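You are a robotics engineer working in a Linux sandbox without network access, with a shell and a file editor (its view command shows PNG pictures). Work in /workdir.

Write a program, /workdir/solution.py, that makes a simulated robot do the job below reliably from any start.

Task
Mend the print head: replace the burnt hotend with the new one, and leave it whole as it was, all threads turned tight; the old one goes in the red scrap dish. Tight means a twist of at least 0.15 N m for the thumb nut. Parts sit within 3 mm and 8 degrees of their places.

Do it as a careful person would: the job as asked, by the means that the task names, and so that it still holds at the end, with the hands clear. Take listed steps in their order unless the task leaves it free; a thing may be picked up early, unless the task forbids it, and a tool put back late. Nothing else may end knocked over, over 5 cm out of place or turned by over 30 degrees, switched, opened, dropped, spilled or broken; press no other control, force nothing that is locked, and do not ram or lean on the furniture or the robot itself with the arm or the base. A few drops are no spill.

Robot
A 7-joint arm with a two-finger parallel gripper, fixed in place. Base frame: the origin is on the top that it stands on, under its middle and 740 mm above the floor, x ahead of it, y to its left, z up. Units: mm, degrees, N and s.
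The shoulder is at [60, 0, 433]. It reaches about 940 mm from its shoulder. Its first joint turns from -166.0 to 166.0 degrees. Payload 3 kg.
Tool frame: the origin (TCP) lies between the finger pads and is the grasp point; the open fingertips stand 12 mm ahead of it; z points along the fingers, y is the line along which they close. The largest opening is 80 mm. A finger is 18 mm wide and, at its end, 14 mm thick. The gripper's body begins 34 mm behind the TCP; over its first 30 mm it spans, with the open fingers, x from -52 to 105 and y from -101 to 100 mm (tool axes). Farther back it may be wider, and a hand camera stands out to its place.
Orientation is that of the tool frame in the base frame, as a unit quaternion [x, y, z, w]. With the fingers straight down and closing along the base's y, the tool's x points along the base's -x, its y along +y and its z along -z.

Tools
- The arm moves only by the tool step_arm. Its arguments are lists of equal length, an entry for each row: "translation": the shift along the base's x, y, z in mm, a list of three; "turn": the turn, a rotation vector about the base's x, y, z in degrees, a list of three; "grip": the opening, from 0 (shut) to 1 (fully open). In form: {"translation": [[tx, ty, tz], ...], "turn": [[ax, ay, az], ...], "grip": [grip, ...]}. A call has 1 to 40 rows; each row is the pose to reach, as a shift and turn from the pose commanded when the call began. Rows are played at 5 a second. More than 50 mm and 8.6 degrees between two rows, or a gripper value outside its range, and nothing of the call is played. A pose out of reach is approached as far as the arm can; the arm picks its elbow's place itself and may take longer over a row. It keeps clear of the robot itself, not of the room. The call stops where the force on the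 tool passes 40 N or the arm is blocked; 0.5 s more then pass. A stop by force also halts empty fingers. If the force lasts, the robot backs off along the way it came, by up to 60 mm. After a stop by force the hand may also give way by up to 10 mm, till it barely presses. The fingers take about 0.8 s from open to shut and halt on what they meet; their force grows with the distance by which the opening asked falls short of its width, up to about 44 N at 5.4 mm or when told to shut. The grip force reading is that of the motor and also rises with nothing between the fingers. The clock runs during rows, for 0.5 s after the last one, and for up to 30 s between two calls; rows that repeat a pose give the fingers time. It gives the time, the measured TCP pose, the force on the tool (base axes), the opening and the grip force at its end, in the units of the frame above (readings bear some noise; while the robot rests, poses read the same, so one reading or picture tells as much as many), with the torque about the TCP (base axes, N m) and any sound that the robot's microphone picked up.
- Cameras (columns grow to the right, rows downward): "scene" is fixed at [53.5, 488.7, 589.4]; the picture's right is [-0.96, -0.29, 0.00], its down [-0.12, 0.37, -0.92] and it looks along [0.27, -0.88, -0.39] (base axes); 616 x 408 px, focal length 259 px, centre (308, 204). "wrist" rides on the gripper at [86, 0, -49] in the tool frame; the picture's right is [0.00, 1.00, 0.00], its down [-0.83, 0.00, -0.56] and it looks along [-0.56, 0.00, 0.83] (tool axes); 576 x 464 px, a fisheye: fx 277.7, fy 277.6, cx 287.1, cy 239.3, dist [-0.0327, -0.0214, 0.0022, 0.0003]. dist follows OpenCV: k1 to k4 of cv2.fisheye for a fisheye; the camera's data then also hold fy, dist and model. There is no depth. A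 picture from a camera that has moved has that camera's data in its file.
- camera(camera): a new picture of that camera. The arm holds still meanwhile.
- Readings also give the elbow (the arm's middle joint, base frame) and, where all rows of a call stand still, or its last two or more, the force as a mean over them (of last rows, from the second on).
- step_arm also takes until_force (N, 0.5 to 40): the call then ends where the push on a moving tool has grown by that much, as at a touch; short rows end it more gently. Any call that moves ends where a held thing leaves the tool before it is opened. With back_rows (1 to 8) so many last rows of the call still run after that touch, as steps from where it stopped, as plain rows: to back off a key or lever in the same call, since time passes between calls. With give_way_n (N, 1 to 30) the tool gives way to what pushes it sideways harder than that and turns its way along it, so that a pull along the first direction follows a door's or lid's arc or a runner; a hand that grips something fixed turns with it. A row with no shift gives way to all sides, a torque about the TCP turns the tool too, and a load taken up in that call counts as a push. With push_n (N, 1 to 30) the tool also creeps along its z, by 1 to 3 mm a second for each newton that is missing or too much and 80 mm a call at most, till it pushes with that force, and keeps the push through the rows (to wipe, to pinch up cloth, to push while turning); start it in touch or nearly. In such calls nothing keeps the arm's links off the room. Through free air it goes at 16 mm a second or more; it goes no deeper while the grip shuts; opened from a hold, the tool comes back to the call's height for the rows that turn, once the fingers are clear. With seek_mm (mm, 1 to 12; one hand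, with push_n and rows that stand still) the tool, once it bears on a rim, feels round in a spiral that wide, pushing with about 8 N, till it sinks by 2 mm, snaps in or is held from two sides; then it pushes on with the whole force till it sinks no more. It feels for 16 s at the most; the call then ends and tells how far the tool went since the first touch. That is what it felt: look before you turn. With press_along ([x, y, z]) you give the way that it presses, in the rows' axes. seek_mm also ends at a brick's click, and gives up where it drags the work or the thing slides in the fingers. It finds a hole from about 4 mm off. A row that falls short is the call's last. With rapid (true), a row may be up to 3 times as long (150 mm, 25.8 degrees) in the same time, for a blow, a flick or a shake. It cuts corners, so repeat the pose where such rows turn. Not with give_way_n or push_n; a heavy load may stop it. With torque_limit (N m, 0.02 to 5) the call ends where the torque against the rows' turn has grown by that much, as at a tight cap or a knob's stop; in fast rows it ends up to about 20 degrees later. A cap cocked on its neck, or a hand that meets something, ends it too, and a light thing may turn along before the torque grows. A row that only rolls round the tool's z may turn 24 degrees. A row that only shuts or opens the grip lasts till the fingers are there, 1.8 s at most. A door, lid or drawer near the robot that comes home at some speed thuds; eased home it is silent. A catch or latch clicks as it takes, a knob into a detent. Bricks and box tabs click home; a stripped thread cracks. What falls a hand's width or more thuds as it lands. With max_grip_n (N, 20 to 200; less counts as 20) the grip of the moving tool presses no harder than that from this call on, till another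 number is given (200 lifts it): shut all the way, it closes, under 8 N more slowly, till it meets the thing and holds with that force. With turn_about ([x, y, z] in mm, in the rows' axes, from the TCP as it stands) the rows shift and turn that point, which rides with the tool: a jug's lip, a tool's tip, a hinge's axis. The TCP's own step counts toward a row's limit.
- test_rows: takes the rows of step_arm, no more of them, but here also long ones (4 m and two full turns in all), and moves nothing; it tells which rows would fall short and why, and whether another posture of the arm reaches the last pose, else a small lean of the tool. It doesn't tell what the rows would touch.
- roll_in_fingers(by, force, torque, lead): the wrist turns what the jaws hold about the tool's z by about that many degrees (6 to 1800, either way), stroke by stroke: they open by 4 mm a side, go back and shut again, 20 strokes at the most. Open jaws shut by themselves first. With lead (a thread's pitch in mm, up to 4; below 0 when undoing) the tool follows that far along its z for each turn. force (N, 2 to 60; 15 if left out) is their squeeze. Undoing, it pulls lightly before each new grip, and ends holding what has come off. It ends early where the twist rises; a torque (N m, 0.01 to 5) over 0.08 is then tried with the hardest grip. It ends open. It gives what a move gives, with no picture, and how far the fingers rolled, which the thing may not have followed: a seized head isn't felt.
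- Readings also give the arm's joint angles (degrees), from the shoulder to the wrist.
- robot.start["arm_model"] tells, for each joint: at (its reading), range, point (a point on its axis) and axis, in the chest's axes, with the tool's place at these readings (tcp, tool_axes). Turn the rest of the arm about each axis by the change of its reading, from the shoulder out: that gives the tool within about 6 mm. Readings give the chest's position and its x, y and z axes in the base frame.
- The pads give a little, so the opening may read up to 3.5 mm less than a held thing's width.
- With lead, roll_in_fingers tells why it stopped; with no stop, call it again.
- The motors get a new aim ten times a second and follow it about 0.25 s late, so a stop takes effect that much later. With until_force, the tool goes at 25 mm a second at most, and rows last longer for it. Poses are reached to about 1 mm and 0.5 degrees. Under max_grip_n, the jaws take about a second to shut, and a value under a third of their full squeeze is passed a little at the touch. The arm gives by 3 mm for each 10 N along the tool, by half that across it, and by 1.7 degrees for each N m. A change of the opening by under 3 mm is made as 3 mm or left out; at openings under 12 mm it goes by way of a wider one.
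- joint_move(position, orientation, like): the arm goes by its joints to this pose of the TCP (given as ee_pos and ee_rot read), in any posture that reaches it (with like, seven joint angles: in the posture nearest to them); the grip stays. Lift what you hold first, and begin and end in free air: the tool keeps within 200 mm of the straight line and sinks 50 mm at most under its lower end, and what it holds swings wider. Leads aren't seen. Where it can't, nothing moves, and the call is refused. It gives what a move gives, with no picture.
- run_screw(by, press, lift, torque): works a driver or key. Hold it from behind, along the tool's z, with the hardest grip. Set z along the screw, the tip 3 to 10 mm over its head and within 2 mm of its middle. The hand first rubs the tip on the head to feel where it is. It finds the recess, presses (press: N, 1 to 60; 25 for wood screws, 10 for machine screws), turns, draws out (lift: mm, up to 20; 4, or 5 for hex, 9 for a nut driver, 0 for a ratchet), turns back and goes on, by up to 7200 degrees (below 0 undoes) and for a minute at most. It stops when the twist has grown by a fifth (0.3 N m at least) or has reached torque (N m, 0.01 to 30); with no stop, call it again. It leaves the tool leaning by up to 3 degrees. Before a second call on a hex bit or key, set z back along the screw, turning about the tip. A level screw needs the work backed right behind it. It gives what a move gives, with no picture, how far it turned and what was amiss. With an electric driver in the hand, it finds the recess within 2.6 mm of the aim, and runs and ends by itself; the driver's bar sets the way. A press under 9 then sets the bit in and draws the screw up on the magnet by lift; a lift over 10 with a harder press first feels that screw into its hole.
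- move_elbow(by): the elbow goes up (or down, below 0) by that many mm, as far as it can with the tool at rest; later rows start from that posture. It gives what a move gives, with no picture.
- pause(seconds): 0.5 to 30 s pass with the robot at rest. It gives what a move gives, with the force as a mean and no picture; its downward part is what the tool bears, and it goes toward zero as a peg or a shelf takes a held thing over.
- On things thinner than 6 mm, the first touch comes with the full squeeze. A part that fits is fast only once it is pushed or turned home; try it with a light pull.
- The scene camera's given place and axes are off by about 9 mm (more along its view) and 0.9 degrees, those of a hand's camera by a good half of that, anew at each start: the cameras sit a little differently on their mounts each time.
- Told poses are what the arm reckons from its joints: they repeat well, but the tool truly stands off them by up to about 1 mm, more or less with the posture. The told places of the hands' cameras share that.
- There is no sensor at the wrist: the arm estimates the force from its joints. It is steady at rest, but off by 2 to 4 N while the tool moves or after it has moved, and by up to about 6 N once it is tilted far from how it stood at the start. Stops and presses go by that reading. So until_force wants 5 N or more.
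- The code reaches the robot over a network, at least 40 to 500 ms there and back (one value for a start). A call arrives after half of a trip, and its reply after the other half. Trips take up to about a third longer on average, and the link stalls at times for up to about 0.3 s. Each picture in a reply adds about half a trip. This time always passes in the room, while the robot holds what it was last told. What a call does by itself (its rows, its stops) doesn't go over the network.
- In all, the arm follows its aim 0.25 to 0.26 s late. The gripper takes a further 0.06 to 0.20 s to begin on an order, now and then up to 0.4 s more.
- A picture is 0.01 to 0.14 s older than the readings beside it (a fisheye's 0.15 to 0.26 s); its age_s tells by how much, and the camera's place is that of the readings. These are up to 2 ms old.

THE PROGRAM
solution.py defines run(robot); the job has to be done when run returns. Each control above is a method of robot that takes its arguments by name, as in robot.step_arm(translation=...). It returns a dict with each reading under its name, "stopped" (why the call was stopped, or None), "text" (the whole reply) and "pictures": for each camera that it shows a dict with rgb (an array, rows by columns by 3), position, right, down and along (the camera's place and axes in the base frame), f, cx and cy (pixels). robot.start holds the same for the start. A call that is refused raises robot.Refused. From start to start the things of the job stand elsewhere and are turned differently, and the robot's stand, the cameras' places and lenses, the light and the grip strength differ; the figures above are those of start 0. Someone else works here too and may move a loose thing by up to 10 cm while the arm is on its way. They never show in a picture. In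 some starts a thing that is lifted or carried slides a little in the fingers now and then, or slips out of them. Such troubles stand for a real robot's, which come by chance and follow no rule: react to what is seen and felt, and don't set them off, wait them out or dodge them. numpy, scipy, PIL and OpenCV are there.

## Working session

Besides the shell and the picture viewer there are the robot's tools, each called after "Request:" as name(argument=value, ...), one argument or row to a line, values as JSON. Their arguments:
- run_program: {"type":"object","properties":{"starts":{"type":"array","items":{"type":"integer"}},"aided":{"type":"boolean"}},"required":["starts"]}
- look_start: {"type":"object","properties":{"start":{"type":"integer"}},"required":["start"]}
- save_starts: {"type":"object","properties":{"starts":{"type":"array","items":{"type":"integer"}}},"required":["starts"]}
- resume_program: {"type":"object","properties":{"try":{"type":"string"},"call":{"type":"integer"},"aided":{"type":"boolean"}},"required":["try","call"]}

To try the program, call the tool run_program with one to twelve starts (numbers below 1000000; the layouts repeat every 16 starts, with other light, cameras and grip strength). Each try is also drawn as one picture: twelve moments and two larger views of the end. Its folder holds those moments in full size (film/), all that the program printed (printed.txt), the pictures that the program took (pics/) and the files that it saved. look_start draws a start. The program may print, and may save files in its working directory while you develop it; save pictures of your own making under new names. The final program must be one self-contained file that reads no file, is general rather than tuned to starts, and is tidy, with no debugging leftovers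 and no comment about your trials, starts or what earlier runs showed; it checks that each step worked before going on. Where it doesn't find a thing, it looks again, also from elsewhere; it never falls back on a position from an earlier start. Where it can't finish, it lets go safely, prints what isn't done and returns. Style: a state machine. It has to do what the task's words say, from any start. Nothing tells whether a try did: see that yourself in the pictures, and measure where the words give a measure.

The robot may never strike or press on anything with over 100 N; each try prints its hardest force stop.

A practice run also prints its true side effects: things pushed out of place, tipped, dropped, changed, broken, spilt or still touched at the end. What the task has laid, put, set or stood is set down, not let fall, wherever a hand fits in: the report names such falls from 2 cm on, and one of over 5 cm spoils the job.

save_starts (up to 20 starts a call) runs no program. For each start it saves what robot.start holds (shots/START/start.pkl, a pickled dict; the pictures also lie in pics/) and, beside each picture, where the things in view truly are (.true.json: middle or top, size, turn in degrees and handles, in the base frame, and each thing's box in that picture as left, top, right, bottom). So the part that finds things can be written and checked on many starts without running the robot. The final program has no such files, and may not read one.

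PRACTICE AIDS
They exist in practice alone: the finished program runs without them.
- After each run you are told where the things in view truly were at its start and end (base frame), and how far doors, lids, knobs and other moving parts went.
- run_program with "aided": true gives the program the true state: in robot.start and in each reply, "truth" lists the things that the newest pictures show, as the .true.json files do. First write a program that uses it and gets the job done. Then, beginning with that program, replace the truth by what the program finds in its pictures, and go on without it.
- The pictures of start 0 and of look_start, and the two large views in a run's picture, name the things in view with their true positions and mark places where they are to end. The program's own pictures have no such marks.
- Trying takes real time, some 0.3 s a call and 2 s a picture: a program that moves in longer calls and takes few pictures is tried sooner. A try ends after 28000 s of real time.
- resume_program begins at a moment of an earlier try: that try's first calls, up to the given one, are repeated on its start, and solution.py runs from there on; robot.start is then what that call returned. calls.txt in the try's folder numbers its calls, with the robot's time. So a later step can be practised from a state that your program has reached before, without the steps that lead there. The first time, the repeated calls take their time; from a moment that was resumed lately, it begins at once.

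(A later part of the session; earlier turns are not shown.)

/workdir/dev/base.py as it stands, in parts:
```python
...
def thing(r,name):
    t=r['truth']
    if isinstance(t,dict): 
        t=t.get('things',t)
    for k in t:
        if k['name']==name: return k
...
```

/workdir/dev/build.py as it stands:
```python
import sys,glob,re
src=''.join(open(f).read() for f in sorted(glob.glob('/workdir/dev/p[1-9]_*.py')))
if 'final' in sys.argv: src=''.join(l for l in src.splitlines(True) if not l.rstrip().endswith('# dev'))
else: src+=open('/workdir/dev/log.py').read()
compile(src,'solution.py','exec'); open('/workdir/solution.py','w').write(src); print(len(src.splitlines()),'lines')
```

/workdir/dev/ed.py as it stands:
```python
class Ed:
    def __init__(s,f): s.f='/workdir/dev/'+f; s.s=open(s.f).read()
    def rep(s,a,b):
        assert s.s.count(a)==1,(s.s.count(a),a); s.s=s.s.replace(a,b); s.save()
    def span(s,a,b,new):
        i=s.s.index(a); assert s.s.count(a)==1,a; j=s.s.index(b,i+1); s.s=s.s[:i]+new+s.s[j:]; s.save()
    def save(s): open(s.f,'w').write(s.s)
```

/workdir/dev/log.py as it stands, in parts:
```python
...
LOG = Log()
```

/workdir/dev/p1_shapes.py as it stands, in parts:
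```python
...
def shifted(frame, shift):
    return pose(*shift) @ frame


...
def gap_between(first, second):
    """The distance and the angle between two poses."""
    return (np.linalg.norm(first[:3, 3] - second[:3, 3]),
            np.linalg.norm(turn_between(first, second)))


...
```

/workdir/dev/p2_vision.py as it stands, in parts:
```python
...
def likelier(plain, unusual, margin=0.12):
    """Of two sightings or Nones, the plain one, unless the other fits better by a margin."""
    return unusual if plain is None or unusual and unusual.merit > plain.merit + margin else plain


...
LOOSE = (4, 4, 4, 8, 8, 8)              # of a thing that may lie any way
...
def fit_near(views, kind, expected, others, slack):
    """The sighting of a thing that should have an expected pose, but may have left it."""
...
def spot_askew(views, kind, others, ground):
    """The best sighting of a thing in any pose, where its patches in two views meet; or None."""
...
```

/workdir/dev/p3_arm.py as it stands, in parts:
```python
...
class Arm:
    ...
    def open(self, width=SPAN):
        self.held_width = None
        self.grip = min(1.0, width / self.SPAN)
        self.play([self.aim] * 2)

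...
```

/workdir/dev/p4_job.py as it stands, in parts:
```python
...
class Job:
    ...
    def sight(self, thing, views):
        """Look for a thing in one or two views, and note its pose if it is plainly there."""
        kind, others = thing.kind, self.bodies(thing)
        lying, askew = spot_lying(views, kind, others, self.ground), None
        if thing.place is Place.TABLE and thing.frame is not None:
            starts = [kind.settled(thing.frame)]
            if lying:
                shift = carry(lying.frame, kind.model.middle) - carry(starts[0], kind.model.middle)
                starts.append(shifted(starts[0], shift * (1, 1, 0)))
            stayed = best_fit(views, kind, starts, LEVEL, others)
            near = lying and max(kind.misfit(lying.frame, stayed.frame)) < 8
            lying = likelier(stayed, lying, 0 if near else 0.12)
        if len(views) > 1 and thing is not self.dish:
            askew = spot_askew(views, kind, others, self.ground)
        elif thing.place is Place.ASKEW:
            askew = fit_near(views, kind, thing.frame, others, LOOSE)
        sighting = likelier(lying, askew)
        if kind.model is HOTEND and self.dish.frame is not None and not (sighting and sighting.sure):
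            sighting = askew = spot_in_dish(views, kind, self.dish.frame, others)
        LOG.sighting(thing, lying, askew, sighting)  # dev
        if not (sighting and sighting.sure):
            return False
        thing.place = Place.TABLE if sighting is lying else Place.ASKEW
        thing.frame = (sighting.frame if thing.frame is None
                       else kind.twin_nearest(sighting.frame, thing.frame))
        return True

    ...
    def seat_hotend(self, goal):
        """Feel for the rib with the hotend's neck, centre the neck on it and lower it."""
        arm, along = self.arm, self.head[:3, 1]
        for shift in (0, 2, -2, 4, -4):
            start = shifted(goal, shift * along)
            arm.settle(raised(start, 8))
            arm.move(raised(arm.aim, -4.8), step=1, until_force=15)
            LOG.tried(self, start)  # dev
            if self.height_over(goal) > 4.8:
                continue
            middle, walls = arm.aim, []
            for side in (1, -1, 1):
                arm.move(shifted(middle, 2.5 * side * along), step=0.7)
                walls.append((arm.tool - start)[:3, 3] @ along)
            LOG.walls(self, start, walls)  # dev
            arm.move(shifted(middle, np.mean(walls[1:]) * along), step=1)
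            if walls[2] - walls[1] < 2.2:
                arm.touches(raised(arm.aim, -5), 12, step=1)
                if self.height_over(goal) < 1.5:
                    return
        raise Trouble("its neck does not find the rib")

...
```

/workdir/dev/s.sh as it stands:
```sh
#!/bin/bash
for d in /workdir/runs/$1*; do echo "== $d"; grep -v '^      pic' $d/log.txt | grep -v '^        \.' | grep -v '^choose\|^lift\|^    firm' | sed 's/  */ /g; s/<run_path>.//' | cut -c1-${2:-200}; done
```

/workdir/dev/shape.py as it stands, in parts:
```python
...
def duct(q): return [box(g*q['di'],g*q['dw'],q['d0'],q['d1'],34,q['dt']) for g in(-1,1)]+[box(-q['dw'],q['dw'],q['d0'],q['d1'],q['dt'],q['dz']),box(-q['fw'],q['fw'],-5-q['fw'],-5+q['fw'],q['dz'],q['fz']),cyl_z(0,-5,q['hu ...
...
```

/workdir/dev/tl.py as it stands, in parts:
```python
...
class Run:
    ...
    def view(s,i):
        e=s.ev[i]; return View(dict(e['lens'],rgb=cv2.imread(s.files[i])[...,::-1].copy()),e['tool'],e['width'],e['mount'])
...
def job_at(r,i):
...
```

```bash
cd /workdir/dev; for s in 107 98 108 110; do ./s.sh 040_start$s 170 | grep -v 'reviewed\|0.0 0.0 UNSURE' | awk '/^==/{print} /^insert new/{on=1} /^recover|^verify/{on=0} on{print} /^ checked new/{print}'; done
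```

```text
== /workdir/runs/040_start107
insert new hotend call 138 t 447.5
 held new hotend [-0.24 0.42 -0.62 0.1 -0.1 -0.12] vs usual [-0.16 1.09 -0.91 0.23 -0.29 0.09] 0.63 0.61 
 tried [ 0. -0. 0. -0.] -> [-0.06 -0.13 5.3 0.36] [-1.8 -4.3 6.4]
 tried [ 0. 2. -0. -0.] -> [-0.32 2.86 5.3 -0.15] [ 0.1 -2.8 6.1]
 tried [ 0. -2. 0. -0.] -> [-0.06 -1.92 5.09 0.36] [ 0. -2.1 5.8]
 tried [ 0. 4. 0. -0.] -> [-0.33 4.31 5.19 -0.15] [ 0. -2.1 4.4]
 tried [-0. -4. 0. -0.] -> [-0.37 -3.75 5.19 -0.15] [-0.6 -2. 5.4]
TROUBLE Trouble: its neck does not find the rib
insert new hotend call 187 t 532.6
 held new hotend [-0.42 0.25 -0.67 0.11 0.08 0.68] vs usual [-0.41 -0.21 -1.11 0.07 0.18 0.59] 0.64 0.62 
 tried [ 0. -0. 0. -0.] -> [-0.07 0.23 3.39 -0. ] [-0.2 0. -0.7]
 walls [ 0.8 -0.33 1.01] [ 0.23 1.05 2.79 0.11 0.08 -0. ]
 seated new hotend [-0.14 1.01 -0.61 0.22 0.12 -0. ] from goal [-0.14 1.01 -0.61 0.22 0.12 -0. ] [-1.3 -1.8 2.9]
 checked new hotend [ 0.29 1.03 -0.88 0.18 -0.01 -0.05] 0.59 0.89 
== /workdir/runs/040_start98
insert new hotend call 111 t 366.6
 held new hotend [ 0.03 0.32 -0.04 -0.26 -0.02 0.04] vs usual [ 0.29 0.19 -0.16 -0.15 -0.07 -0.07] 0.69 0.63 
 tried [ 0. -0. 0. 0.] -> [-0.03 0.07 5.3 -0.06] [-3.2 -1.6 5.3]
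 tried [-0. 2. 0. 0.] -> [-0.04 2.17 5.5 -0.06] [-2.4 -3.5 4. ]
 tried [-0. -2. 0. 0.] -> [-0.12 -1.63 5.5 -0.06] [-3.1 -1. 5.7]
 tried [0. 4. 0. 0.] -> [-0.16 4.57 5.3 -0.06] [-2.2 -2.7 5.4]
 tried [-0. -4. 0. 0.] -> [-0.03 -3.65 5.42 -0.06] [-3.6 -1.6 5.2]
TROUBLE Trouble: its neck does not find the rib
insert new hotend call 146 t 435.9
 held new hotend [ 0.43 0.71 0.07 0.19 -0.2 -0.15] vs usual [ 0.39 0.66 0.03 0.19 -0.2 -0.09] 0.66 0.63 
 tried [ 0. -0. 0. -0.] -> [-0.28 -0.24 5.34 -0.23] [-2.3 -1.8 4.8]
 tried [-0. 2. -0. -0.] -> [-0.07 1.93 5.23 -0.23] [-0.6 -1.4 3.7]
 tried [-0. -2. 0. -0.] -> [ 0.18 -2.26 5.03 0.25] [-0.5 0.3 4.3]
 tried [ 0. 4. -0. -0.] -> [0.02 3.86 5.03 0.25] [-2. -0.7 4.4]
 tried [-0. -4. 0. -0.] -> [ 0.07 -3.32 4.92 -0.15] [-2.6 -2.9 4.3]
TROUBLE Trouble: its neck does not find the rib
insert new hotend call 189 t 509.8
 held new hotend [ 0.05 0.01 0.36 0.13 -0.15 -0.15] vs usual [ 0.39 0.28 0.15 0.21 -0.23 0.05] 0.65 0.63 
 tried [ 0. -0. 0. -0.] -> [ 0.09 0.05 3.46 -0.26] [-0.1 0.3 -0.2]
 walls [ 0.92 -0.28 0.72] [ 0.16 0.73 3.16 0.05 0.09 -0.34]
 seated new hotend [ 0.06 -0.07 -0.14 0.05 0.09 -0.34] from goal [ 0.06 -0.07 -0.14 0.05 0.09 -0.34] [0.8 0.2 2.7]
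 checked new hotend [ 0.04 -0.39 -0.43 0.06 0.03 -0.09] 0.62 0.9 
== /workdir/runs/040_start108
insert new hotend call 115 t 389.1
 held new hotend [ 0.21 0.18 -0.3 -0.04 0.05 -0.01] vs usual [-0.04 0.25 -0.4 -0.2 0.04 0.11] 0.59 0.61 
 tried [-0. 0. 0. 0.] -> [0.15 0.06 5.18 0.17] [ 1.4 -3.4 7.4]
 tried [0. 2. 0. 0.] -> [0.08 1.97 5.38 0.02] [ 0.5 -2.4 7. ]
 tried [ 0. -2. 0. 0.] -> [-0.08 -1.85 5.38 0.02] [ 0.3 -3. 6.3]
 tried [-0. 4. 0. 0.] -> [-0.06 4.3 5.48 -0.08] [ 0.2 -3. 7.1]
 tried [-0. -4. 0. 0.] -> [ 0.22 -3.58 5.38 0.02] [ 1. -3. 5.4]
TROUBLE Trouble: its neck does not find the rib
insert new hotend call 157 t 461.0
 held new hotend [-0.23 0.25 -0.32 -0.04 0.02 0.07] vs usual [0.14 0.66 0.07 0.22 0.03 0.03] 0.62 0.61 
 tried [-0. 0. 0. -0.] -> [0.42 0.04 5.47 0.2 ] [-0.6 -2.2 6.6]
 tried [ 0. 2. 0. -0.] -> [0.26 1.79 5.47 0.2 ] [ 0.7 -1.4 6. ]
 tried [ 0. -2. -0. -0.] -> [ 0.18 -1.81 5.47 0.2 ] [-2. -1.2 6. ]
 tried [-0. 4. 0. -0.] -> [0.19 4.41 5.47 0.2 ] [ 0.7 -2.8 5. ]
 tried [-0. -4. 0. -0.] -> [ 0.23 -4.11 5.26 0.2 ] [ 0.4 -3.4 6. ]
TROUBLE Trouble: its neck does not find the rib
insert new hotend call 197 t 531.5
 held new hotend [-0.12 -0.64 0.55 0.18 0.03 0.09] vs usual [ 0.39 -0.39 0.25 0.29 -0.17 -0.16] 0.54 0.6 
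 tried [-0. 0. 0. -0.] -> [-0.12 -0.3 3.07 -0.25] [-0.1 -0.6 -1. ]
 walls [ 0.77 -0.29 0.77] [ 0.47 0.67 2.89 -0.36 -0.07 0.01]
 seated new hotend [ 0.83 0.39 0.48 -0.11 -0.08 0.11] from goal [ 0.83 0.39 0.48 -0.11 -0.08 0.11] [-0.1 -1.9 7.2]
 checked new hotend [ 0.51 -0.16 0.16 -0.01 -0. 0.22] 0.56 0.88 
== /workdir/runs/040_start110
insert new hotend call 131 t 410.3
TROUBLE Trouble: it has to be taken anew
insert new hotend call 153 t 461.0
 held new hotend [ 0.17 0.88 -0.14 0.01 0.02 -0.2 ] vs usual [-0.14 0.81 -0.07 0.22 0.08 -0.17] 0.72 0.74 
 tried [0. 0. 0. 0.] -> [ 0.02 -0.18 5.14 0.28] [-1.9 -0.6 5. ]
 tried [0. 2. 0. 0.] -> [-0.11 1.72 5.13 0.12] [-0.9 -0.8 6.1]
 tried [ 0. -2. 0. 0.] -> [-0.07 -2.06 5.13 0.12] [-2.5 -1.4 7.1]
 tried [0. 4. 0. 0.] -> [0. 4. 5.24 0.12] [-1.9 -0.3 6.4]
 tried [ 0. -4. 0. 0.] -> [ 0.14 -3.56 5.13 0.12] [-3.4 0.4 7.2]
TROUBLE Trouble: its neck does not find the rib
insert new hotend call 189 t 532.0
 held new hotend [-0.14 0.73 -0.56 -0.12 0.03 0.02] vs usual [-0.2 0.32 -0.55 -0.02 -0.03 -0.12] 0.68 0.75 
 tried [0. 0. 0. 0.] -> [ 0.26 0.06 3.35 -0.16] [1. 1.5 1.4]
 walls [ 0.96 -0.14 1.06] [ 0.35 1.03 3.35 -0.1 0.05 0.33]
 seated new hotend [-0.02 -0.05 -0.85 -0.02 -0.03 0.33] from goal [-0.02 -0.05 -0.85 -0.02 -0.03 0.33] [-0.1 2.2 0.6]
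 checked new hotend [ 0.3 -0.56 -0.22 -0.1 0.02 0.31] 0.67 0.91 
```

```bash
cd /workdir/runs && python - <<'E'
import glob,re,numpy as np
num=lambda s:[float(x) for x in re.findall(r'-?\d+\.?\d*',s)]
rows=[]
for f in sorted(glob.glob('0[2-9][0-9]*/log.txt')):
    if f<'026': continue
    on=False
    for l in open(f):
        if l.startswith('insert new'): on=True; tr=[]; h=None
        elif not l.startswith(' '): 
            if on and tr and 'rib' in l: print(f,'FAIL',h)
            on=False
        if not on: continue
        if l.startswith('    held'): n=num(l); h=(n[1],n[2],n[7],n[8])
        if l.startswith('    tried'): n=num(l); tr.append((n[1],n[5],n[6]))
        if l.startswith('    walls'):
            n=num(l); c=tr[-1][0]+(n[1]+n[2])/2; rows.append((c,n[2]-n[1])); print(f,h,[(t[1],t[2]) for t in tr],'centre %.2f play %.2f'%(c,n[2]-n[1]))
r=np.array(rows); print(r.mean(0),r.std(0))
E
```

```text
Traceback (most recent call last):
  File "<stdin>", line 16, in <module>
IndexError: list index out of range
```

```bash
cd /workdir/runs && cat > /workdir/dev/t8.py <<'E'
import glob,re,numpy as np,sys
num=lambda s:[float(x) for x in re.findall(r'-?\d+\.?\d*',s)]
rows=[]
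for f in sorted(glob.glob('/workdir/runs/0[2-9][0-9]*/log.txt')):
    f0=f.split('/')[3]
    if f0<sys.argv[1]: continue
    on=False
    for l in open(f):
        if l.startswith('insert new'): on=True; tr=[]; h=None
        elif not l.startswith(' '): 
            if on and tr and 'rib' in l: print(f0,'FAIL',h)
            on=False
        if not on: continue
        if l.startswith('    held'): n=num(l); h=(n[1],n[2],n[7],n[8])
        if l.startswith('    tried'): n=num(l); tr.append((n[1],n[5],n[6]))
        if l.startswith('    walls') and tr:
            n=num(l); c=tr[-1][0]+(n[1]+n[2])/2; rows.append((c,n[2]-n[1])); print(f0,h,[(t[1],t[2]) for t in tr],'centre %.2f play %.2f'%(c,n[2]-n[1]))
r=np.array(rows); print(r.mean(0),r.std(0))
E
python /workdir/dev/t8.py 026
```

```text
028_start10 (0.69, -0.48, 0.81, -0.75) [(0.63, 3.75)] centre 0.54 play 1.41
028_start11 (0.22, -0.66, 0.4, -0.76) [(-0.02, 3.35)] centre 0.20 play 1.27
028_start12 (-0.89, 0.34, -0.69, 0.48) [(-0.32, 2.97)] centre -0.54 play 0.85
028_start13 (-0.59, 0.2, 0.0, 0.3) [(-0.28, 2.7)] centre -0.28 play 1.06
028_start15 (-0.23, 0.46, -0.13, 0.92) [(-0.21, 2.84)] centre 0.29 play 1.14
028_start16 FAIL (0.61, -0.31, 0.56, -0.25)
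028_start16 (0.92, 0.76, 0.79, 0.08) [(0.92, 3.39)] centre 1.16 play 1.40
028_start4 (0.39, -0.45, 0.35, -0.31) [(-0.23, 3.19)] centre 0.48 play 1.13
028_start6 (-0.23, -0.15, 0.2, -0.46) [(-0.39, 3.25)] centre 0.14 play 1.20
029_start4 (0.38, -0.2, 0.31, 0.01) [(0.14, 3.12)] centre 0.63 play 1.42
029_start6 (0.28, -0.06, 0.42, -0.36) [(-0.08, 3.54)] centre -0.32 play 1.14
030_start10 (0.34, -0.2, 0.58, -0.35) [(-0.01, 5.24), (1.6, 3.35)] centre 0.82 play 1.20
030_start6 FAIL (0.23, -0.25, 0.45, -0.73)
030_start6 (0.13, -0.42, 0.04, -0.51) [(0.49, 3.29)] centre 0.33 play 1.42
032_start10 (0.35, -0.65, 0.21, -0.82) [(-0.08, 3.67)] centre 0.21 play 1.20
032_start4 (0.17, 0.05, 0.3, -0.24) [(-0.37, 2.87)] centre 0.20 play 0.99
032_start6 (0.2, -0.37, 0.13, -0.59) [(0.02, 3.0)] centre 0.73 play 1.27
033_start10 (-0.43, 0.51, -0.48, 0.31) [(-0.38, 3.42)] centre -0.71 play 1.13
033_start13 (0.18, -0.43, 0.06, -0.6) [(0.55, 3.41)] centre 0.40 play 1.35
033_start4 (0.43, -0.39, 0.27, 0.01) [(0.15, 3.11)] centre 0.39 play 1.42
033_start6 (0.12, -0.45, 0.58, -0.48) [(-0.19, 3.63)] centre -0.00 play 1.13
039_start102 (0.51, -0.16, 0.45, 0.16) [(0.14, 2.95)] centre -0.03 play 1.20
039_start103 (0.0, -0.55, -0.3, -0.26) [(-0.11, 2.94)] centre 0.41 play 1.13
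039_start104 (0.07, -0.23, -0.12, -0.13) [(0.45, 2.77)] centre -0.10 play 1.40
039_start105 (0.87, -0.43, 0.64, -0.62) [(-0.34, 3.29)] centre 0.04 play 1.20
039_start106 (0.27, -0.68, 0.73, -0.49) [(-0.14, 3.31)] centre 0.49 play 1.27
040_start101 (-0.06, -0.24, 0.0, -0.21) [(0.13, 3.29)] centre 0.33 play 0.99
040_start107 FAIL (0.42, -0.62, 1.09, -0.91)
040_start107 (0.25, -0.67, -0.21, -1.11) [(0.23, 3.39)] centre 0.34 play 1.34
040_start108 FAIL (0.18, -0.3, 0.25, -0.4)
040_start108 FAIL (0.25, -0.32, 0.66, 0.07)
040_start108 (-0.64, 0.55, -0.39, 0.25) [(-0.3, 3.07)] centre 0.24 play 1.06
040_start110 FAIL (0.88, -0.14, 0.81, -0.07)
040_start110 (0.73, -0.56, 0.32, -0.55) [(0.06, 3.35)] centre 0.46 play 1.20
040_start111 (0.22, -0.29, 0.52, 0.26) [(-0.13, 3.77)] centre 0.62 play 1.55
040_start96 (1.34, -0.36, 1.07, -0.48) [(0.02, 2.92)] centre 0.71 play 1.10
040_start97 (0.14, -0.88, -0.42, -0.33) [(-0.4, 4.55)] centre 0.61 play 1.34
040_start98 FAIL (0.32, -0.04, 0.19, -0.16)
040_start98 FAIL (0.71, 0.07, 0.66, 0.03)
040_start98 (0.01, 0.36, 0.28, 0.15) [(0.05, 3.46)] centre 0.22 play 1.00
040_start99 (-0.87, 0.22, -1.1, 0.22) [(0.68, 3.21)] centre 0.37 play 1.06
[0.28409091 1.21121212] [0.38161827 0.15670388]
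```

```bash
cd /workdir/dev && python - <<'E'
from ed import Ed
e=Ed('p4_job.py')
e.rep('''        for shift in (0, 2, -2, 4, -4):
            start = shifted(goal, shift * along)
''','''        for step in (0, 1, -1, 2, -2, 3, -3, 4, -4):
            start = shifted(goal, 0.7 * step * along)
''')
E
./s.sh 040_start107 200 | grep -v 'reviewed\|0.0 0.0 UNSURE' | sed -n '/^take_off fan/,/^take_off thumb/p'; sed -n '/^take_off fan/,/^locate/p' ../runs/040_start107/log.txt | sed 's/  */ /g' | cut -c1-200; ./s.sh 040_start110 200 | grep -v 'reviewed\|0.0 0.0 UNSURE' | sed -n '/^pick_up new/,/^ tried/p' | head -50
```

```text
take_off fan duct call 22 t 27.9
 seat fan duct [-0.32 -0.24 -0.36 0.2 0.03 0.1 ] 0.52 0.69 
 gripped fan duct [-0.17 -0.21 0.5 -0.1 -0.04 0.13] 40.8 [-1.8 0.4 -0.4]
TROUBLE Trouble: it has slipped out of the fingers
recover fan duct call 30 t 43.8
 dropped at [ 0.33 -5. 40. -0.1 -0.04 0.17]
locate fan duct call 32 t 46.5
 sight new hotend [-199.67 -74.97 10.98 -15.84 -88.98 -15.84] 0.69 0.8 
 sight fan duct [ -0.64 -4.54 68.14 1.57 176.03 -1.61] 0.4 0.63 askew won; lying [ 20.51 13.43 20.4 84.82 57.72 -84.82] 0.2 0.51 UNSURE
pick_up fan duct call 37 t 52.7
 sight new hotend [-210.64 -70.8 -0.01 0.01 0. -20.14] 0.72 0.74 
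 sight fan duct [ -1.58 -4.06 68.11 1.46 176.06 -1.68] 0.53 0.65 askew won; lying [-12.18 7.94 20.41 13.08 89.31 -13.08] 0.31 0.41 UNSURE
make_room fan duct call 40 t 63.9
shove fan duct call 40 t 63.9
TROUBLE Trouble: the fingers have no room to get at it
recover fan duct call 40 t 63.9
locate fan duct call 41 t 95.3
 sight new hotend [-209.25 -71.98 -0.05 0. 0. -20.16] 0.72 0.73 
 sight fan duct [ 21.61 -4.4 20.39 125.69 3.44 -125.69] 0.32 0.41 UNSURE | askew [ 2.21 -16.47 40.25 -108.57 25.88 32.11] 0.27 0.57 UNSURE
 sight new hotend [-209.26 -71.72 -0. -0. 0. -20.85] 0.69 0.76 
 sight fan duct [ 0.68 -2.72 36.12 5.33 -1.37 -0.68] 0.35 0.69 askew won; lying [ 7.83 7.26 20.5 44.88 81.65 -44.88] 0.24 0.48 UNSURE
pick_up fan duct call 49 t 113.7
 sight new hotend [-209.5 -71.7 -0.03 0. 0. -20.01] 0.74 0.74 
 sight fan duct [ 0.24 -2.14 36.33 -2.44 -8.29 178.86] 0.41 0.71 askew won; lying [-14.68 2.21 20.41 2.51 89.98 -2.51] 0.29 0.54 UNSURE
 sight fan duct [ -0.47 -5.31 34.46 0.37 2.24 179.59] 0.72 0.68 askew won; lying [ -14.22 26.8 41.92 -113.17 -139.97 -0. ] 0.53 0.4 UNSURE
 gripped fan duct [ 0.13 0.16 -0.1 0.36 0.03 0.1 ] 41.0 [-0.5 -0.5 -0.2]
park fan duct call 61 t 144.2
 held fan duct [-0.27 -1.01 0.77 -1.36 0.08 0.07] vs usual [ 0.3 0.63 1.02 0.13 1.8 -179.83] 0.48 0.78 
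 down [ -99.2 -119.62 0.11 -0.69 -0.54 75.12]
take_off thumb nut call 68 t 158.0
take_off fan duct call 22 t 27.9
 . 23 32.9 [ -0.2 -4.7 129.8] yaw -270 J3 12.7 J7 -42.5 F [ 0.1 -0.5 0.1] w 80.0 
 . 24 35.2 [-0. -4.7 90.4] yaw -270 J3 10.8 J7 -41.1 F [-0.4 0.9 0. ] w 80.0 
 . 25 36.4 [-0.1 -4.8 90.3] yaw -270 J3 10.8 J7 -41.1 F [-0.4 0.9 0.1] w 57.0 
 . 26 38.5 [ 0.5 -5.1 60.4] yaw -270 J3 9.4 J7 -40.3 F [-1.7 0.4 -0.1] w 57.0 
 pic 7 call 27
 seat fan duct [-0.32 -0.24 -0.36 0.2 0.03 0.1 ] 0.52 0.69 
 . 28 40.7 [-0.2 -5.2 60.5] yaw -270 J3 9.5 J7 -40.3 F [-1.8 0.4 -0.4] w 40.8 
 gripped fan duct [-0.17 -0.21 0.5 -0.1 -0.04 0.13] 40.8 [-1.8 0.4 -0.4]
lift fan duct call 28 t 40.7
 . 29 42.5 [ 0.2 -4.7 80.3] yaw -270 J3 10.5 J7 -40.7 F [-1.5 0.9 -1.2] w 41.0 
 . 30 43.8 [ 0.3 -5. 124.7] yaw -270 J3 13.2 J7 -41.9 F [-1.3 1.5 -0.1] w 0.0 stopped in row 3: the held thing left the tool; the commanded pose is now the measured one
TROUBLE <run_path>.Trouble: it has slipped out of the fingers
recover fan duct call 30 t 43.8
 . 31 45.1 [ 0.4 -4.9 124.6] yaw -270 J3 13.2 J7 -41.9 F [-1.1 1.4 0. ] w 12.0 
 . 32 46.5 [ 0.1 -4.7 154.8] yaw -270 J3 15.0 J7 -42.9 F [0.1 1.7 0. ] w 12.0 
 dropped at [ 0.33 -5. 40. -0.1 -0.04 0.17]
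choose fan duct call 32 t 46.5
locate fan duct call 32 t 46.5
pick_up new hotend call 100 t 333.7
 sight new hotend [-209.72 126.28 -0.16 0. 0.01 -79.75] 0.69 0.8 
 sight thumb nut [ -5.11 -157.26 -0.07 0.01 -0. 24.88] 0.75 0.76 
 sight new hotend [-209.98 125.78 -0.14 0. 0.01 -79.89] 0.79 0.84 
 gripped new hotend [-0.06 -0. 0.1 0.05 0.57 0. ] 20.6 [-3.2 0. 0.5]
TROUBLE Trouble: it has slipped out of the fingers
recover new hotend call 111 t 360.4
 dropped at [-210.49 125.13 40.01 0.44 0.45 -79.89]
locate new hotend call 113 t 363.2
 sight scrap dish [157.61 5.75 -0.05 -0. -0.01 162.75] 0.6 0.95 
 sight new hotend [-157.31 203.54 10.47 74.87 65.51 -74.86] 0.68 0.82 | askew [-155.7 201.07 11.65 85.37 40.42 -71.71] 0.47 0.82 
pick_up new hotend call 119 t 371.7
 sight new hotend [-157.79 203.27 10.02 71.66 62.76 -76.84] 0.74 0.91 
 sight new hotend [-157.82 202.91 8.01 65.03 57.32 -80.31] 0.61 0.79 
 sight new hotend [-157.46 203.38 8.14 65.48 57.01 -80.86] 0.61 0.8 
 gripped new hotend [-0. -0. 0. 0. 0. -0.] 67.2 [ 1.7 -1.3 0.7]
insert new hotend call 131 t 410.3
TROUBLE Trouble: it has to be taken anew
recover new hotend call 131 t 410.3
park new hotend call 133 t 413.1
 held new hotend [0.19 0.64 0.19 0.01 0.01 0.04] vs usual [ -0.35 13.76 2.65 44.46 44.5 -81.65] 0.6 0.64 
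 sight scrap dish [159.64 8.56 -0.03 0. -0.01 163.13] 0.34 0.8 
 sight fan duct [ 99.97 -118.77 -0.21 0.01 -0.01 -14.85] 0.73 0.8 
 down [ 201.49 -157.27 1.46 15.83 9.2 -119.44]
pick_up new hotend call 141 t 434.0
 sight scrap dish [166. 9.54 -0.12 0.01 0. 162.73] 0.36 0.91 
 sight fan duct [ 100.12 -118.89 -0.19 -0.01 -0.01 164.77] 0.68 0.75 
 sight new hotend [ 201.12 -155.39 -0.22 0. 0. -121.42] 0.65 0.73 
 sight scrap dish [167.03 9.49 -0.02 0. -0.01 162.83] 0.49 0.85 
 sight fan duct [ 100.34 -118.94 -0.36 0. -0. -15.39] 0.7 0.78 
 sight new hotend [ 200.93 -155.48 -0.33 0. 0.01 -121.11] 0.78 0.82 
 gripped new hotend [ 0.02 0.04 0.09 0.14 -0.08 0. ] 20.6 [-0.2 1. 1.5]
insert new hotend call 153 t 461.0
 held new hotend [ 0.17 0.88 -0.14 0.01 0.02 -0.2 ] vs usual [-0.14 0.81 -0.07 0.22 0.08 -0.17] 0.72 0.74 
 tried [0. 0. 0. 0.] -> [ 0.02 -0.18 5.14 0.28] [-1.9 -0.6 5. ]
pick_up new hotend call 177 t 504.3
 sight thumb nut [ 0.21 -160.72 -0.11 0.01 -0. 12.1 ] 0.82 0.93 
 sight fan duct [ 100.28 -120.44 -0.2 0.01 0.01 -15.2 ] 0.79 0.55 
 sight new hotend [ 98.78 -241.86 -0.16 0. 0. -30.43] 0.79 0.88 
 sight thumb nut [ 0.34 -160.35 -0.09 0.01 -0. 13.36] 0.71 0.91 
 sight fan duct [ 100.24 -121.75 -0.07 0.01 0.01 -15.87] 0.74 0.66 
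 sight new hotend [ 98.96 -241.78 -0.32 0. 0. -30.52] 0.8 0.83 
 gripped new hotend [ 0.05 -0.09 -0. -0. 0. -0. ] 20.6 [-0.1 0.7 2. ]
insert new hotend call 189 t 532.0
 held new hotend [-0.14 0.73 -0.56 -0.12 0.03 0.02] vs usual [-0.2 0.32 -0.55 -0.02 -0.03 -0.12] 0.68 0.75 
 tried [0. 0. 0. 0.] -> [ 0.26 0.06 3.35 -0.16] [1. 1.5 1.4]
```

```bash
cd /workdir/dev && python - <<'E'
from ed import Ed
e=Ed('p4_job.py')
e.rep('''            askew = spot_askew(views, kind, others, self.ground)
        elif''','''            askew = spot_askew(views, kind, others, self.ground)
            seat = self.head @ kind.seat
            if thing.frame is not None and gap_between(thing.frame, seat)[0] < 50:
                askew = likelier(askew, fit_near(views, kind, seat, others, LOOSE), -0.05)
        elif''')
E
cat > /tmp/a.py <<'E'
exec(open('/workdir/dev/tl.py').read())
r=Run('040_start107')
idx=[i for i,e in enumerate(r.ev) if e['state']=='locate' and e['part']=='fan duct']
print(idx)
j=job_at(r,idx[1]); LOG.out=print
print(j.sight(j.duct,[r.view(idx[0]),r.view(idx[1])]), j.duct.place)
E
python /tmp/a.py; python build.py
```

```text
[8, 9, 11, 12, 13, 27, 28]
    firm [ 0.05  0.45  0.84 -0.19 -0.16 -0.44] 0.6 0.72 moved [ 0.11  0.5   1.12 -0.31 -0.12 -0.86] 0.61 0.72
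    sight fan duct [ 0.05 -4.55 34.84 -0.19 -0.16 -0.44] 0.6 0.72  askew won; lying [ 20.51  13.43  20.4   84.82  57.72 -84.82] 0.2 0.51 UNSURE
True Place.ASKEW
2116 lines
```

Request:
run_program(
  starts=[112,113,114,115,116,117,118,119,120,121,122,123],
  aided=true,
)

```text
start 112: the program ran to its end; ended at 924 s after 309 calls; force stops 0; side effects: none; picture: runs/041_start112/film.png
truly, at the start (base frame, mm): new hotend middle [698.0, 244.0, 11.0], turned 87.0 degrees; hotend clamp middle [600.0, 218.0, 67.0], turned 0.0 degrees; thumb nut middle [620.0, 218.0, 78.0], turned 0.0 degrees; fan duct middle [600.0, 189.0, 55.0], turned 0.0 degrees; burnt hotend middle [600.0, 194.0, 50.0], turned 0.0 degrees; red scrap dish inside top [892.0, 181.0, 4.0], turned 27.0 degrees
truly, at the end (base frame, mm): new hotend middle [600.0, 194.0, 50.0], turned 0.0 degrees; hotend clamp middle [600.0, 218.0, 67.0], turned 0.0 degrees; thumb nut middle [620.0, 218.0, 78.0], turned 161.0 degrees; fan duct middle [600.0, 189.0, 55.0], turned 0.0 degrees; burnt hotend middle [862.0, 182.0, 15.0], turned -59.0 degrees; red scrap dish inside top [892.0, 181.0, 4.0], turned 27.0 degrees; red scrap dish middle [892.0, 181.0, 14.0], turned 27.0 degrees; stepper motor middle [980.0, 57.0, 31.0], turned -10.0 degrees; leaflet middle [679.0, 521.0, 133.0], turned -4.0 degrees
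Done: the head is whole with the new hotend, and the burnt one is in the dish.

start 113: the program ran to its end; ended at 865 s after 304 calls; force stops 0; side effects: none; picture: runs/041_start113/film.png
truly, at the start (base frame, mm): new hotend middle [17.0, 559.0, 11.0], turned -78.0 degrees; hotend clamp middle [164.0, 543.0, 67.0], turned 45.0 degrees; thumb nut middle [178.0, 557.0, 78.0], turned 45.0 degrees; fan duct middle [184.0, 523.0, 55.0], turned 45.0 degrees; burnt hotend middle [181.0, 526.0, 50.0], turned 45.0 degrees; red scrap dish inside top [327.0, 551.0, 4.0], turned 60.0 degrees; leaflet middle [29.0, 830.0, 133.0], turned 46.0 degrees
truly, at the end (base frame, mm): new hotend middle [181.0, 526.0, 50.0], turned 45.0 degrees; hotend clamp middle [164.0, 543.0, 67.0], turned 45.0 degrees; thumb nut middle [178.0, 557.0, 78.0], turned -149.0 degrees; fan duct middle [184.0, 523.0, 55.0], turned 45.0 degrees; burnt hotend middle [328.0, 553.0, 15.0], turned 30.0 degrees; red scrap dish inside top [328.0, 552.0, 4.0], turned 60.0 degrees; red scrap dish middle [328.0, 552.0, 14.0], turned 60.0 degrees; stepper motor middle [546.0, 698.0, 31.0], turned 35.0 degrees; leaflet middle [29.0, 830.0, 133.0], turned 46.0 degrees
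Done: the head is whole with the new hotend, and the burnt one is in the dish.

start 114: the program ran to its end; ended at 861 s after 300 calls; force stops 0; side effects: none; picture: runs/041_start114/film.png
truly, at the start (base frame, mm): new hotend middle [276.0, 326.0, 11.0], turned 145.0 degrees; hotend clamp middle [550.0, 318.0, 67.0], turned 0.0 degrees; thumb nut middle [570.0, 318.0, 78.0], turned 0.0 degrees; fan duct middle [550.0, 289.0, 55.0], turned 0.0 degrees; burnt hotend middle [550.0, 294.0, 50.0], turned 0.0 degrees; red scrap dish inside top [765.0, 210.0, 4.0], turned 22.0 degrees; leaflet middle [433.0, 548.0, 133.0], turned 11.0 degrees; filament spool middle [-40.0, 631.0, 32.0], turned 0.0 degrees
truly, at the end (base frame, mm): new hotend middle [550.0, 294.0, 50.0], turned 0.0 degrees; hotend clamp middle [551.0, 319.0, 67.0], turned 0.0 degrees; thumb nut middle [570.0, 318.0, 78.0], turned 121.0 degrees; fan duct middle [550.0, 289.0, 55.0], turned 0.0 degrees; burnt hotend middle [763.0, 210.0, 15.0], turned -16.0 degrees; red scrap dish inside top [765.0, 210.0, 4.0], turned 22.0 degrees; red scrap dish middle [765.0, 210.0, 14.0], turned 22.0 degrees; leaflet middle [433.0, 548.0, 133.0], turned 11.0 degrees; stepper motor middle [930.0, 157.0, 31.0], turned -10.0 degrees
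Done: the head is whole with the new hotend, and the burnt one is in the dish.

start 115: the program ran to its end; ended at 830 s after 325 calls; force stops 0; side effects: none; picture: runs/041_start115/film.png
truly, at the start (base frame, mm): new hotend middle [117.0, 521.0, 11.0], turned -141.0 degrees; hotend clamp middle [164.0, 614.0, 67.0], turned 45.0 degrees; thumb nut middle [178.0, 628.0, 78.0], turned 45.0 degrees; fan duct middle [185.0, 593.0, 55.0], turned 45.0 degrees; burnt hotend middle [181.0, 597.0, 50.0], turned 45.0 degrees; red scrap dish inside top [331.0, 782.0, 4.0], turned 11.0 degrees
truly, at the end (base frame, mm): new hotend middle [181.0, 597.0, 50.0], turned 45.0 degrees; hotend clamp middle [164.0, 615.0, 67.0], turned 45.0 degrees; thumb nut middle [178.0, 628.0, 78.0], turned -163.0 degrees; fan duct middle [185.0, 593.0, 55.0], turned 45.0 degrees; burnt hotend middle [330.0, 768.0, 15.0], turned -15.0 degrees; red scrap dish inside top [331.0, 782.0, 4.0], turned 11.0 degrees; red scrap dish middle [331.0, 782.0, 14.0], turned 11.0 degrees; leaflet middle [-28.0, 755.0, 133.0], turned 46.0 degrees; stepper motor middle [547.0, 769.0, 31.0], turned 35.0 degrees
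new hotend, insert: it has to be taken anew
Done: the head is whole with the new hotend, and the burnt one is in the dish.

start 116: the program ran to its end; ended at 1083 s after 436 calls; force stops 0; side effects: none; picture: runs/041_start116/film.png
truly, at the start (base frame, mm): new hotend middle [166.0, 705.0, 11.0], turned -66.0 degrees; hotend clamp middle [199.0, 649.0, 67.0], turned 45.0 degrees; thumb nut middle [213.0, 663.0, 78.0], turned 45.0 degrees; fan duct middle [220.0, 629.0, 55.0], turned 45.0 degrees; burnt hotend middle [216.0, 632.0, 50.0], turned 45.0 degrees; red scrap dish inside top [348.0, 731.0, 4.0], turned 56.0 degrees
truly, at the end (base frame, mm): new hotend middle [216.0, 633.0, 50.0], turned 45.0 degrees; hotend clamp middle [200.0, 650.0, 67.0], turned 45.0 degrees; thumb nut middle [213.0, 663.0, 78.0], turned -158.0 degrees; fan duct middle [220.0, 629.0, 55.0], turned 45.0 degrees; burnt hotend middle [345.0, 731.0, 15.0], turned -16.0 degrees; red scrap dish inside top [348.0, 731.0, 4.0], turned 56.0 degrees; red scrap dish middle [348.0, 731.0, 14.0], turned 56.0 degrees; leaflet middle [-38.0, 758.0, 133.0], turned 40.0 degrees; stepper motor middle [582.0, 804.0, 31.0], turned 35.0 degrees
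new hotend, shove: the fingers have no room to get at it
new hotend, shove: the fingers have no room to get at it
new hotend, shove: the fingers have no room to get at it
new hotend, shove: the fingers have no room to get at it
new hotend, shove: the fingers have no room to get at it
new hotend, insert: it has to be taken anew
Done: the head is whole with the new hotend, and the burnt one is in the dish.

start 117: the program ran to its end; ended at 979 s after 334 calls; force stops 0; side effects: none; picture: runs/041_start117/film.png
truly, at the start (base frame, mm): new hotend middle [27.0, 523.0, 11.0], turned -135.0 degrees; hotend clamp middle [164.0, 614.0, 67.0], turned 45.0 degrees; thumb nut middle [178.0, 628.0, 78.0], turned 45.0 degrees; fan duct middle [184.0, 593.0, 55.0], turned 45.0 degrees; burnt hotend middle [181.0, 597.0, 50.0], turned 45.0 degrees; red scrap dish inside top [324.0, 768.0, 4.0], turned 60.0 degrees
truly, at the end (base frame, mm): new hotend middle [181.0, 597.0, 50.0], turned 45.0 degrees; hotend clamp middle [164.0, 614.0, 67.0], turned 45.0 degrees; thumb nut middle [178.0, 628.0, 78.0], turned -144.0 degrees; fan duct middle [184.0, 593.0, 55.0], turned 45.0 degrees; burnt hotend middle [315.0, 748.0, 15.0], turned 15.0 degrees; red scrap dish inside top [324.0, 768.0, 4.0], turned 60.0 degrees; red scrap dish middle [324.0, 768.0, 14.0], turned 60.0 degrees; leaflet middle [-1.0, 805.0, 133.0], turned 58.0 degrees; stepper motor middle [546.0, 769.0, 31.0], turned 35.0 degrees
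new hotend, insert: it has to be taken anew
Done: the head is whole with the new hotend, and the burnt one is in the dish.

start 118: the program ran to its end; ended at 935 s after 311 calls; force stops 0; side effects: none; picture: runs/041_start118/film.png
truly, at the start (base frame, mm): new hotend middle [78.0, 475.0, 11.0], turned -159.0 degrees; hotend clamp middle [129.0, 578.0, 67.0], turned 45.0 degrees; thumb nut middle [143.0, 593.0, 78.0], turned 45.0 degrees; fan duct middle [149.0, 558.0, 55.0], turned 45.0 degrees; burnt hotend middle [146.0, 561.0, 50.0], turned 45.0 degrees; red scrap dish inside top [256.0, 642.0, 4.0], turned 62.0 degrees; red scrap dish middle [256.0, 642.0, 14.0], turned 62.0 degrees
truly, at the end (base frame, mm): new hotend middle [146.0, 562.0, 50.0], turned 45.0 degrees; hotend clamp middle [129.0, 579.0, 67.0], turned 45.0 degrees; thumb nut middle [143.0, 593.0, 78.0], turned 28.0 degrees; fan duct middle [149.0, 558.0, 55.0], turned 45.0 degrees; burnt hotend middle [254.0, 642.0, 15.0], turned 30.0 degrees; red scrap dish inside top [256.0, 643.0, 4.0], turned 62.0 degrees; red scrap dish middle [256.0, 643.0, 14.0], turned 62.0 degrees; leaflet middle [-15.0, 742.0, 133.0], turned 49.0 degrees; stepper motor middle [511.0, 733.0, 31.0], turned 35.0 degrees
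new hotend, insert: it has to be taken anew
Done: the head is whole with the new hotend, and the burnt one is in the dish.

start 119: the program ran to its end; ended at 961 s after 383 calls; force stops 0; side effects: none; picture: runs/041_start119/film.png
truly, at the start (base frame, mm): new hotend middle [219.0, 470.0, 11.0], turned 16.0 degrees; hotend clamp middle [93.0, 543.0, 67.0], turned 45.0 degrees; thumb nut middle [107.0, 557.0, 78.0], turned 45.0 degrees; fan duct middle [114.0, 523.0, 55.0], turned 45.0 degrees; burnt hotend middle [110.0, 526.0, 50.0], turned 45.0 degrees; red scrap dish inside top [261.0, 672.0, 4.0], turned 76.0 degrees
truly, at the end (base frame, mm): new hotend middle [110.0, 527.0, 50.0], turned 45.0 degrees; hotend clamp middle [93.0, 543.0, 67.0], turned 46.0 degrees; thumb nut middle [107.0, 557.0, 78.0], turned -156.0 degrees; fan duct middle [114.0, 523.0, 55.0], turned 45.0 degrees; burnt hotend middle [259.0, 673.0, 15.0], turned 29.0 degrees; red scrap dish inside top [261.0, 673.0, 4.0], turned 76.0 degrees; red scrap dish middle [261.0, 673.0, 14.0], turned 76.0 degrees; leaflet middle [-33.0, 805.0, 133.0], turned 51.0 degrees; stepper motor middle [476.0, 698.0, 31.0], turned 35.0 degrees
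new hotend, shove: the fingers have no room to get at it
new hotend, pick_up: it looks different each time
Done: the head is whole with the new hotend, and the burnt one is in the dish.

start 120: the program ran to its end; ended at 64 s after 42 calls; force stops 0; side effects: none; picture: runs/041_start120/film.png
truly, at the start (base frame, mm): new hotend middle [485.0, 101.0, 11.0], turned -13.0 degrees; hotend clamp middle [600.0, 218.0, 67.0], turned 0.0 degrees; thumb nut middle [620.0, 218.0, 78.0], turned 0.0 degrees; fan duct middle [600.0, 189.0, 55.0], turned 0.0 degrees; burnt hotend middle [600.0, 194.0, 50.0], turned 0.0 degrees; red scrap dish inside top [826.0, 132.0, 4.0], turned 27.0 degrees; leaflet middle [512.0, 406.0, 133.0], turned -6.0 degrees
truly, at the end (base frame, mm): new hotend middle [485.0, 101.0, 11.0], turned -13.0 degrees; fan duct middle [600.0, 189.0, 55.0], turned 0.0 degrees; red scrap dish inside top [826.0, 132.0, 4.0], turned 27.0 degrees
print head, find_head: the pictures are black
print head, find_head: the pictures are black
print head, find_head: the pictures are black
Not done: the burnt hotend is on its seat.
Not done: the new hotend is on the table.

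start 121: the program ran to its end; ended at 763 s after 275 calls; force stops 0; side effects: none; picture: runs/041_start121/film.png
truly, at the start (base frame, mm): new hotend middle [223.0, 346.0, 11.0], turned 100.0 degrees; hotend clamp middle [450.0, 318.0, 67.0], turned 0.0 degrees; thumb nut middle [470.0, 318.0, 78.0], turned 0.0 degrees; fan duct middle [450.0, 289.0, 55.0], turned 0.0 degrees; burnt hotend middle [450.0, 294.0, 50.0], turned 0.0 degrees; red scrap dish inside top [701.0, 201.0, 4.0], turned -29.0 degrees; leaflet middle [477.0, 593.0, 133.0], turned 3.0 degrees
truly, at the end (base frame, mm): new hotend middle [450.0, 294.0, 50.0], turned 0.0 degrees; hotend clamp middle [451.0, 319.0, 67.0], turned 0.0 degrees; thumb nut middle [470.0, 318.0, 78.0], turned -65.0 degrees; fan duct middle [450.0, 289.0, 55.0], turned 0.0 degrees; burnt hotend middle [700.0, 204.0, 15.0], turned -15.0 degrees; red scrap dish inside top [702.0, 201.0, 4.0], turned -29.0 degrees; red scrap dish middle [702.0, 201.0, 14.0], turned -29.0 degrees; leaflet middle [477.0, 593.0, 133.0], turned 3.0 degrees; stepper motor middle [830.0, 157.0, 31.0], turned -10.0 degrees
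Done: the head is whole with the new hotend, and the burnt one is in the dish.

start 122: the program ran to its end; ended at 745 s after 281 calls; force stops 0; side effects: none; picture: runs/041_start122/film.png
truly, at the start (base frame, mm): new hotend middle [59.0, 417.0, 11.0], turned 114.0 degrees; hotend clamp middle [128.0, 508.0, 67.0], turned 45.0 degrees; thumb nut middle [143.0, 522.0, 78.0], turned 45.0 degrees; fan duct middle [149.0, 487.0, 55.0], turned 45.0 degrees; burnt hotend middle [145.0, 491.0, 50.0], turned 45.0 degrees; red scrap dish inside top [267.0, 583.0, 4.0], turned 59.0 degrees; leaflet middle [-54.0, 608.0, 133.0], turned 48.0 degrees; red scrap dish middle [267.0, 583.0, 14.0], turned 59.0 degrees
truly, at the end (base frame, mm): new hotend middle [146.0, 491.0, 50.0], turned 45.0 degrees; hotend clamp middle [129.0, 508.0, 67.0], turned 45.0 degrees; thumb nut middle [143.0, 522.0, 78.0], turned -21.0 degrees; fan duct middle [149.0, 487.0, 55.0], turned 46.0 degrees; burnt hotend middle [266.0, 582.0, 15.0], turned 30.0 degrees; red scrap dish inside top [268.0, 584.0, 4.0], turned 59.0 degrees; red scrap dish middle [268.0, 584.0, 14.0], turned 59.0 degrees; leaflet middle [-54.0, 608.0, 133.0], turned 48.0 degrees; stepper motor middle [511.0, 663.0, 31.0], turned 35.0 degrees
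Done: the head is whole with the new hotend, and the burnt one is in the dish.

start 123: the program ran to its end; ended at 1018 s after 408 calls; force stops 0; side effects: none; picture: runs/041_start123/film.png
truly, at the start (base frame, mm): new hotend middle [48.0, 363.0, 11.0], turned 24.0 degrees; hotend clamp middle [128.0, 578.0, 67.0], turned 45.0 degrees; thumb nut middle [143.0, 593.0, 78.0], turned 45.0 degrees; fan duct middle [149.0, 558.0, 55.0], turned 45.0 degrees; burnt hotend middle [145.0, 562.0, 50.0], turned 45.0 degrees; red scrap dish inside top [343.0, 750.0, 4.0], turned 74.0 degrees; leaflet middle [-59.0, 682.0, 133.0], turned 51.0 degrees; red scrap dish middle [343.0, 750.0, 14.0], turned 74.0 degrees
truly, at the end (base frame, mm): new hotend middle [145.0, 562.0, 50.0], turned 45.0 degrees; hotend clamp middle [129.0, 579.0, 67.0], turned 46.0 degrees; thumb nut middle [143.0, 593.0, 78.0], turned 23.0 degrees; fan duct middle [149.0, 558.0, 55.0], turned 45.0 degrees; burnt hotend middle [338.0, 727.0, 15.0], turned 2.0 degrees; red scrap dish inside top [343.0, 750.0, 4.0], turned 74.0 degrees; leaflet middle [-59.0, 682.0, 133.0], turned 51.0 degrees; red scrap dish middle [343.0, 750.0, 14.0], turned 74.0 degrees; stepper motor middle [511.0, 733.0, 31.0], turned 35.0 degrees
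fan duct, park: it has slipped out of the fingers
new hotend, insert: it has slipped out of the fingers
new hotend, insert: it has to be taken anew
new hotend, insert: it has to be taken anew
new hotend, insert: it has to be taken anew
Done: the head is whole with the new hotend, and the burnt one is in the dish.
```

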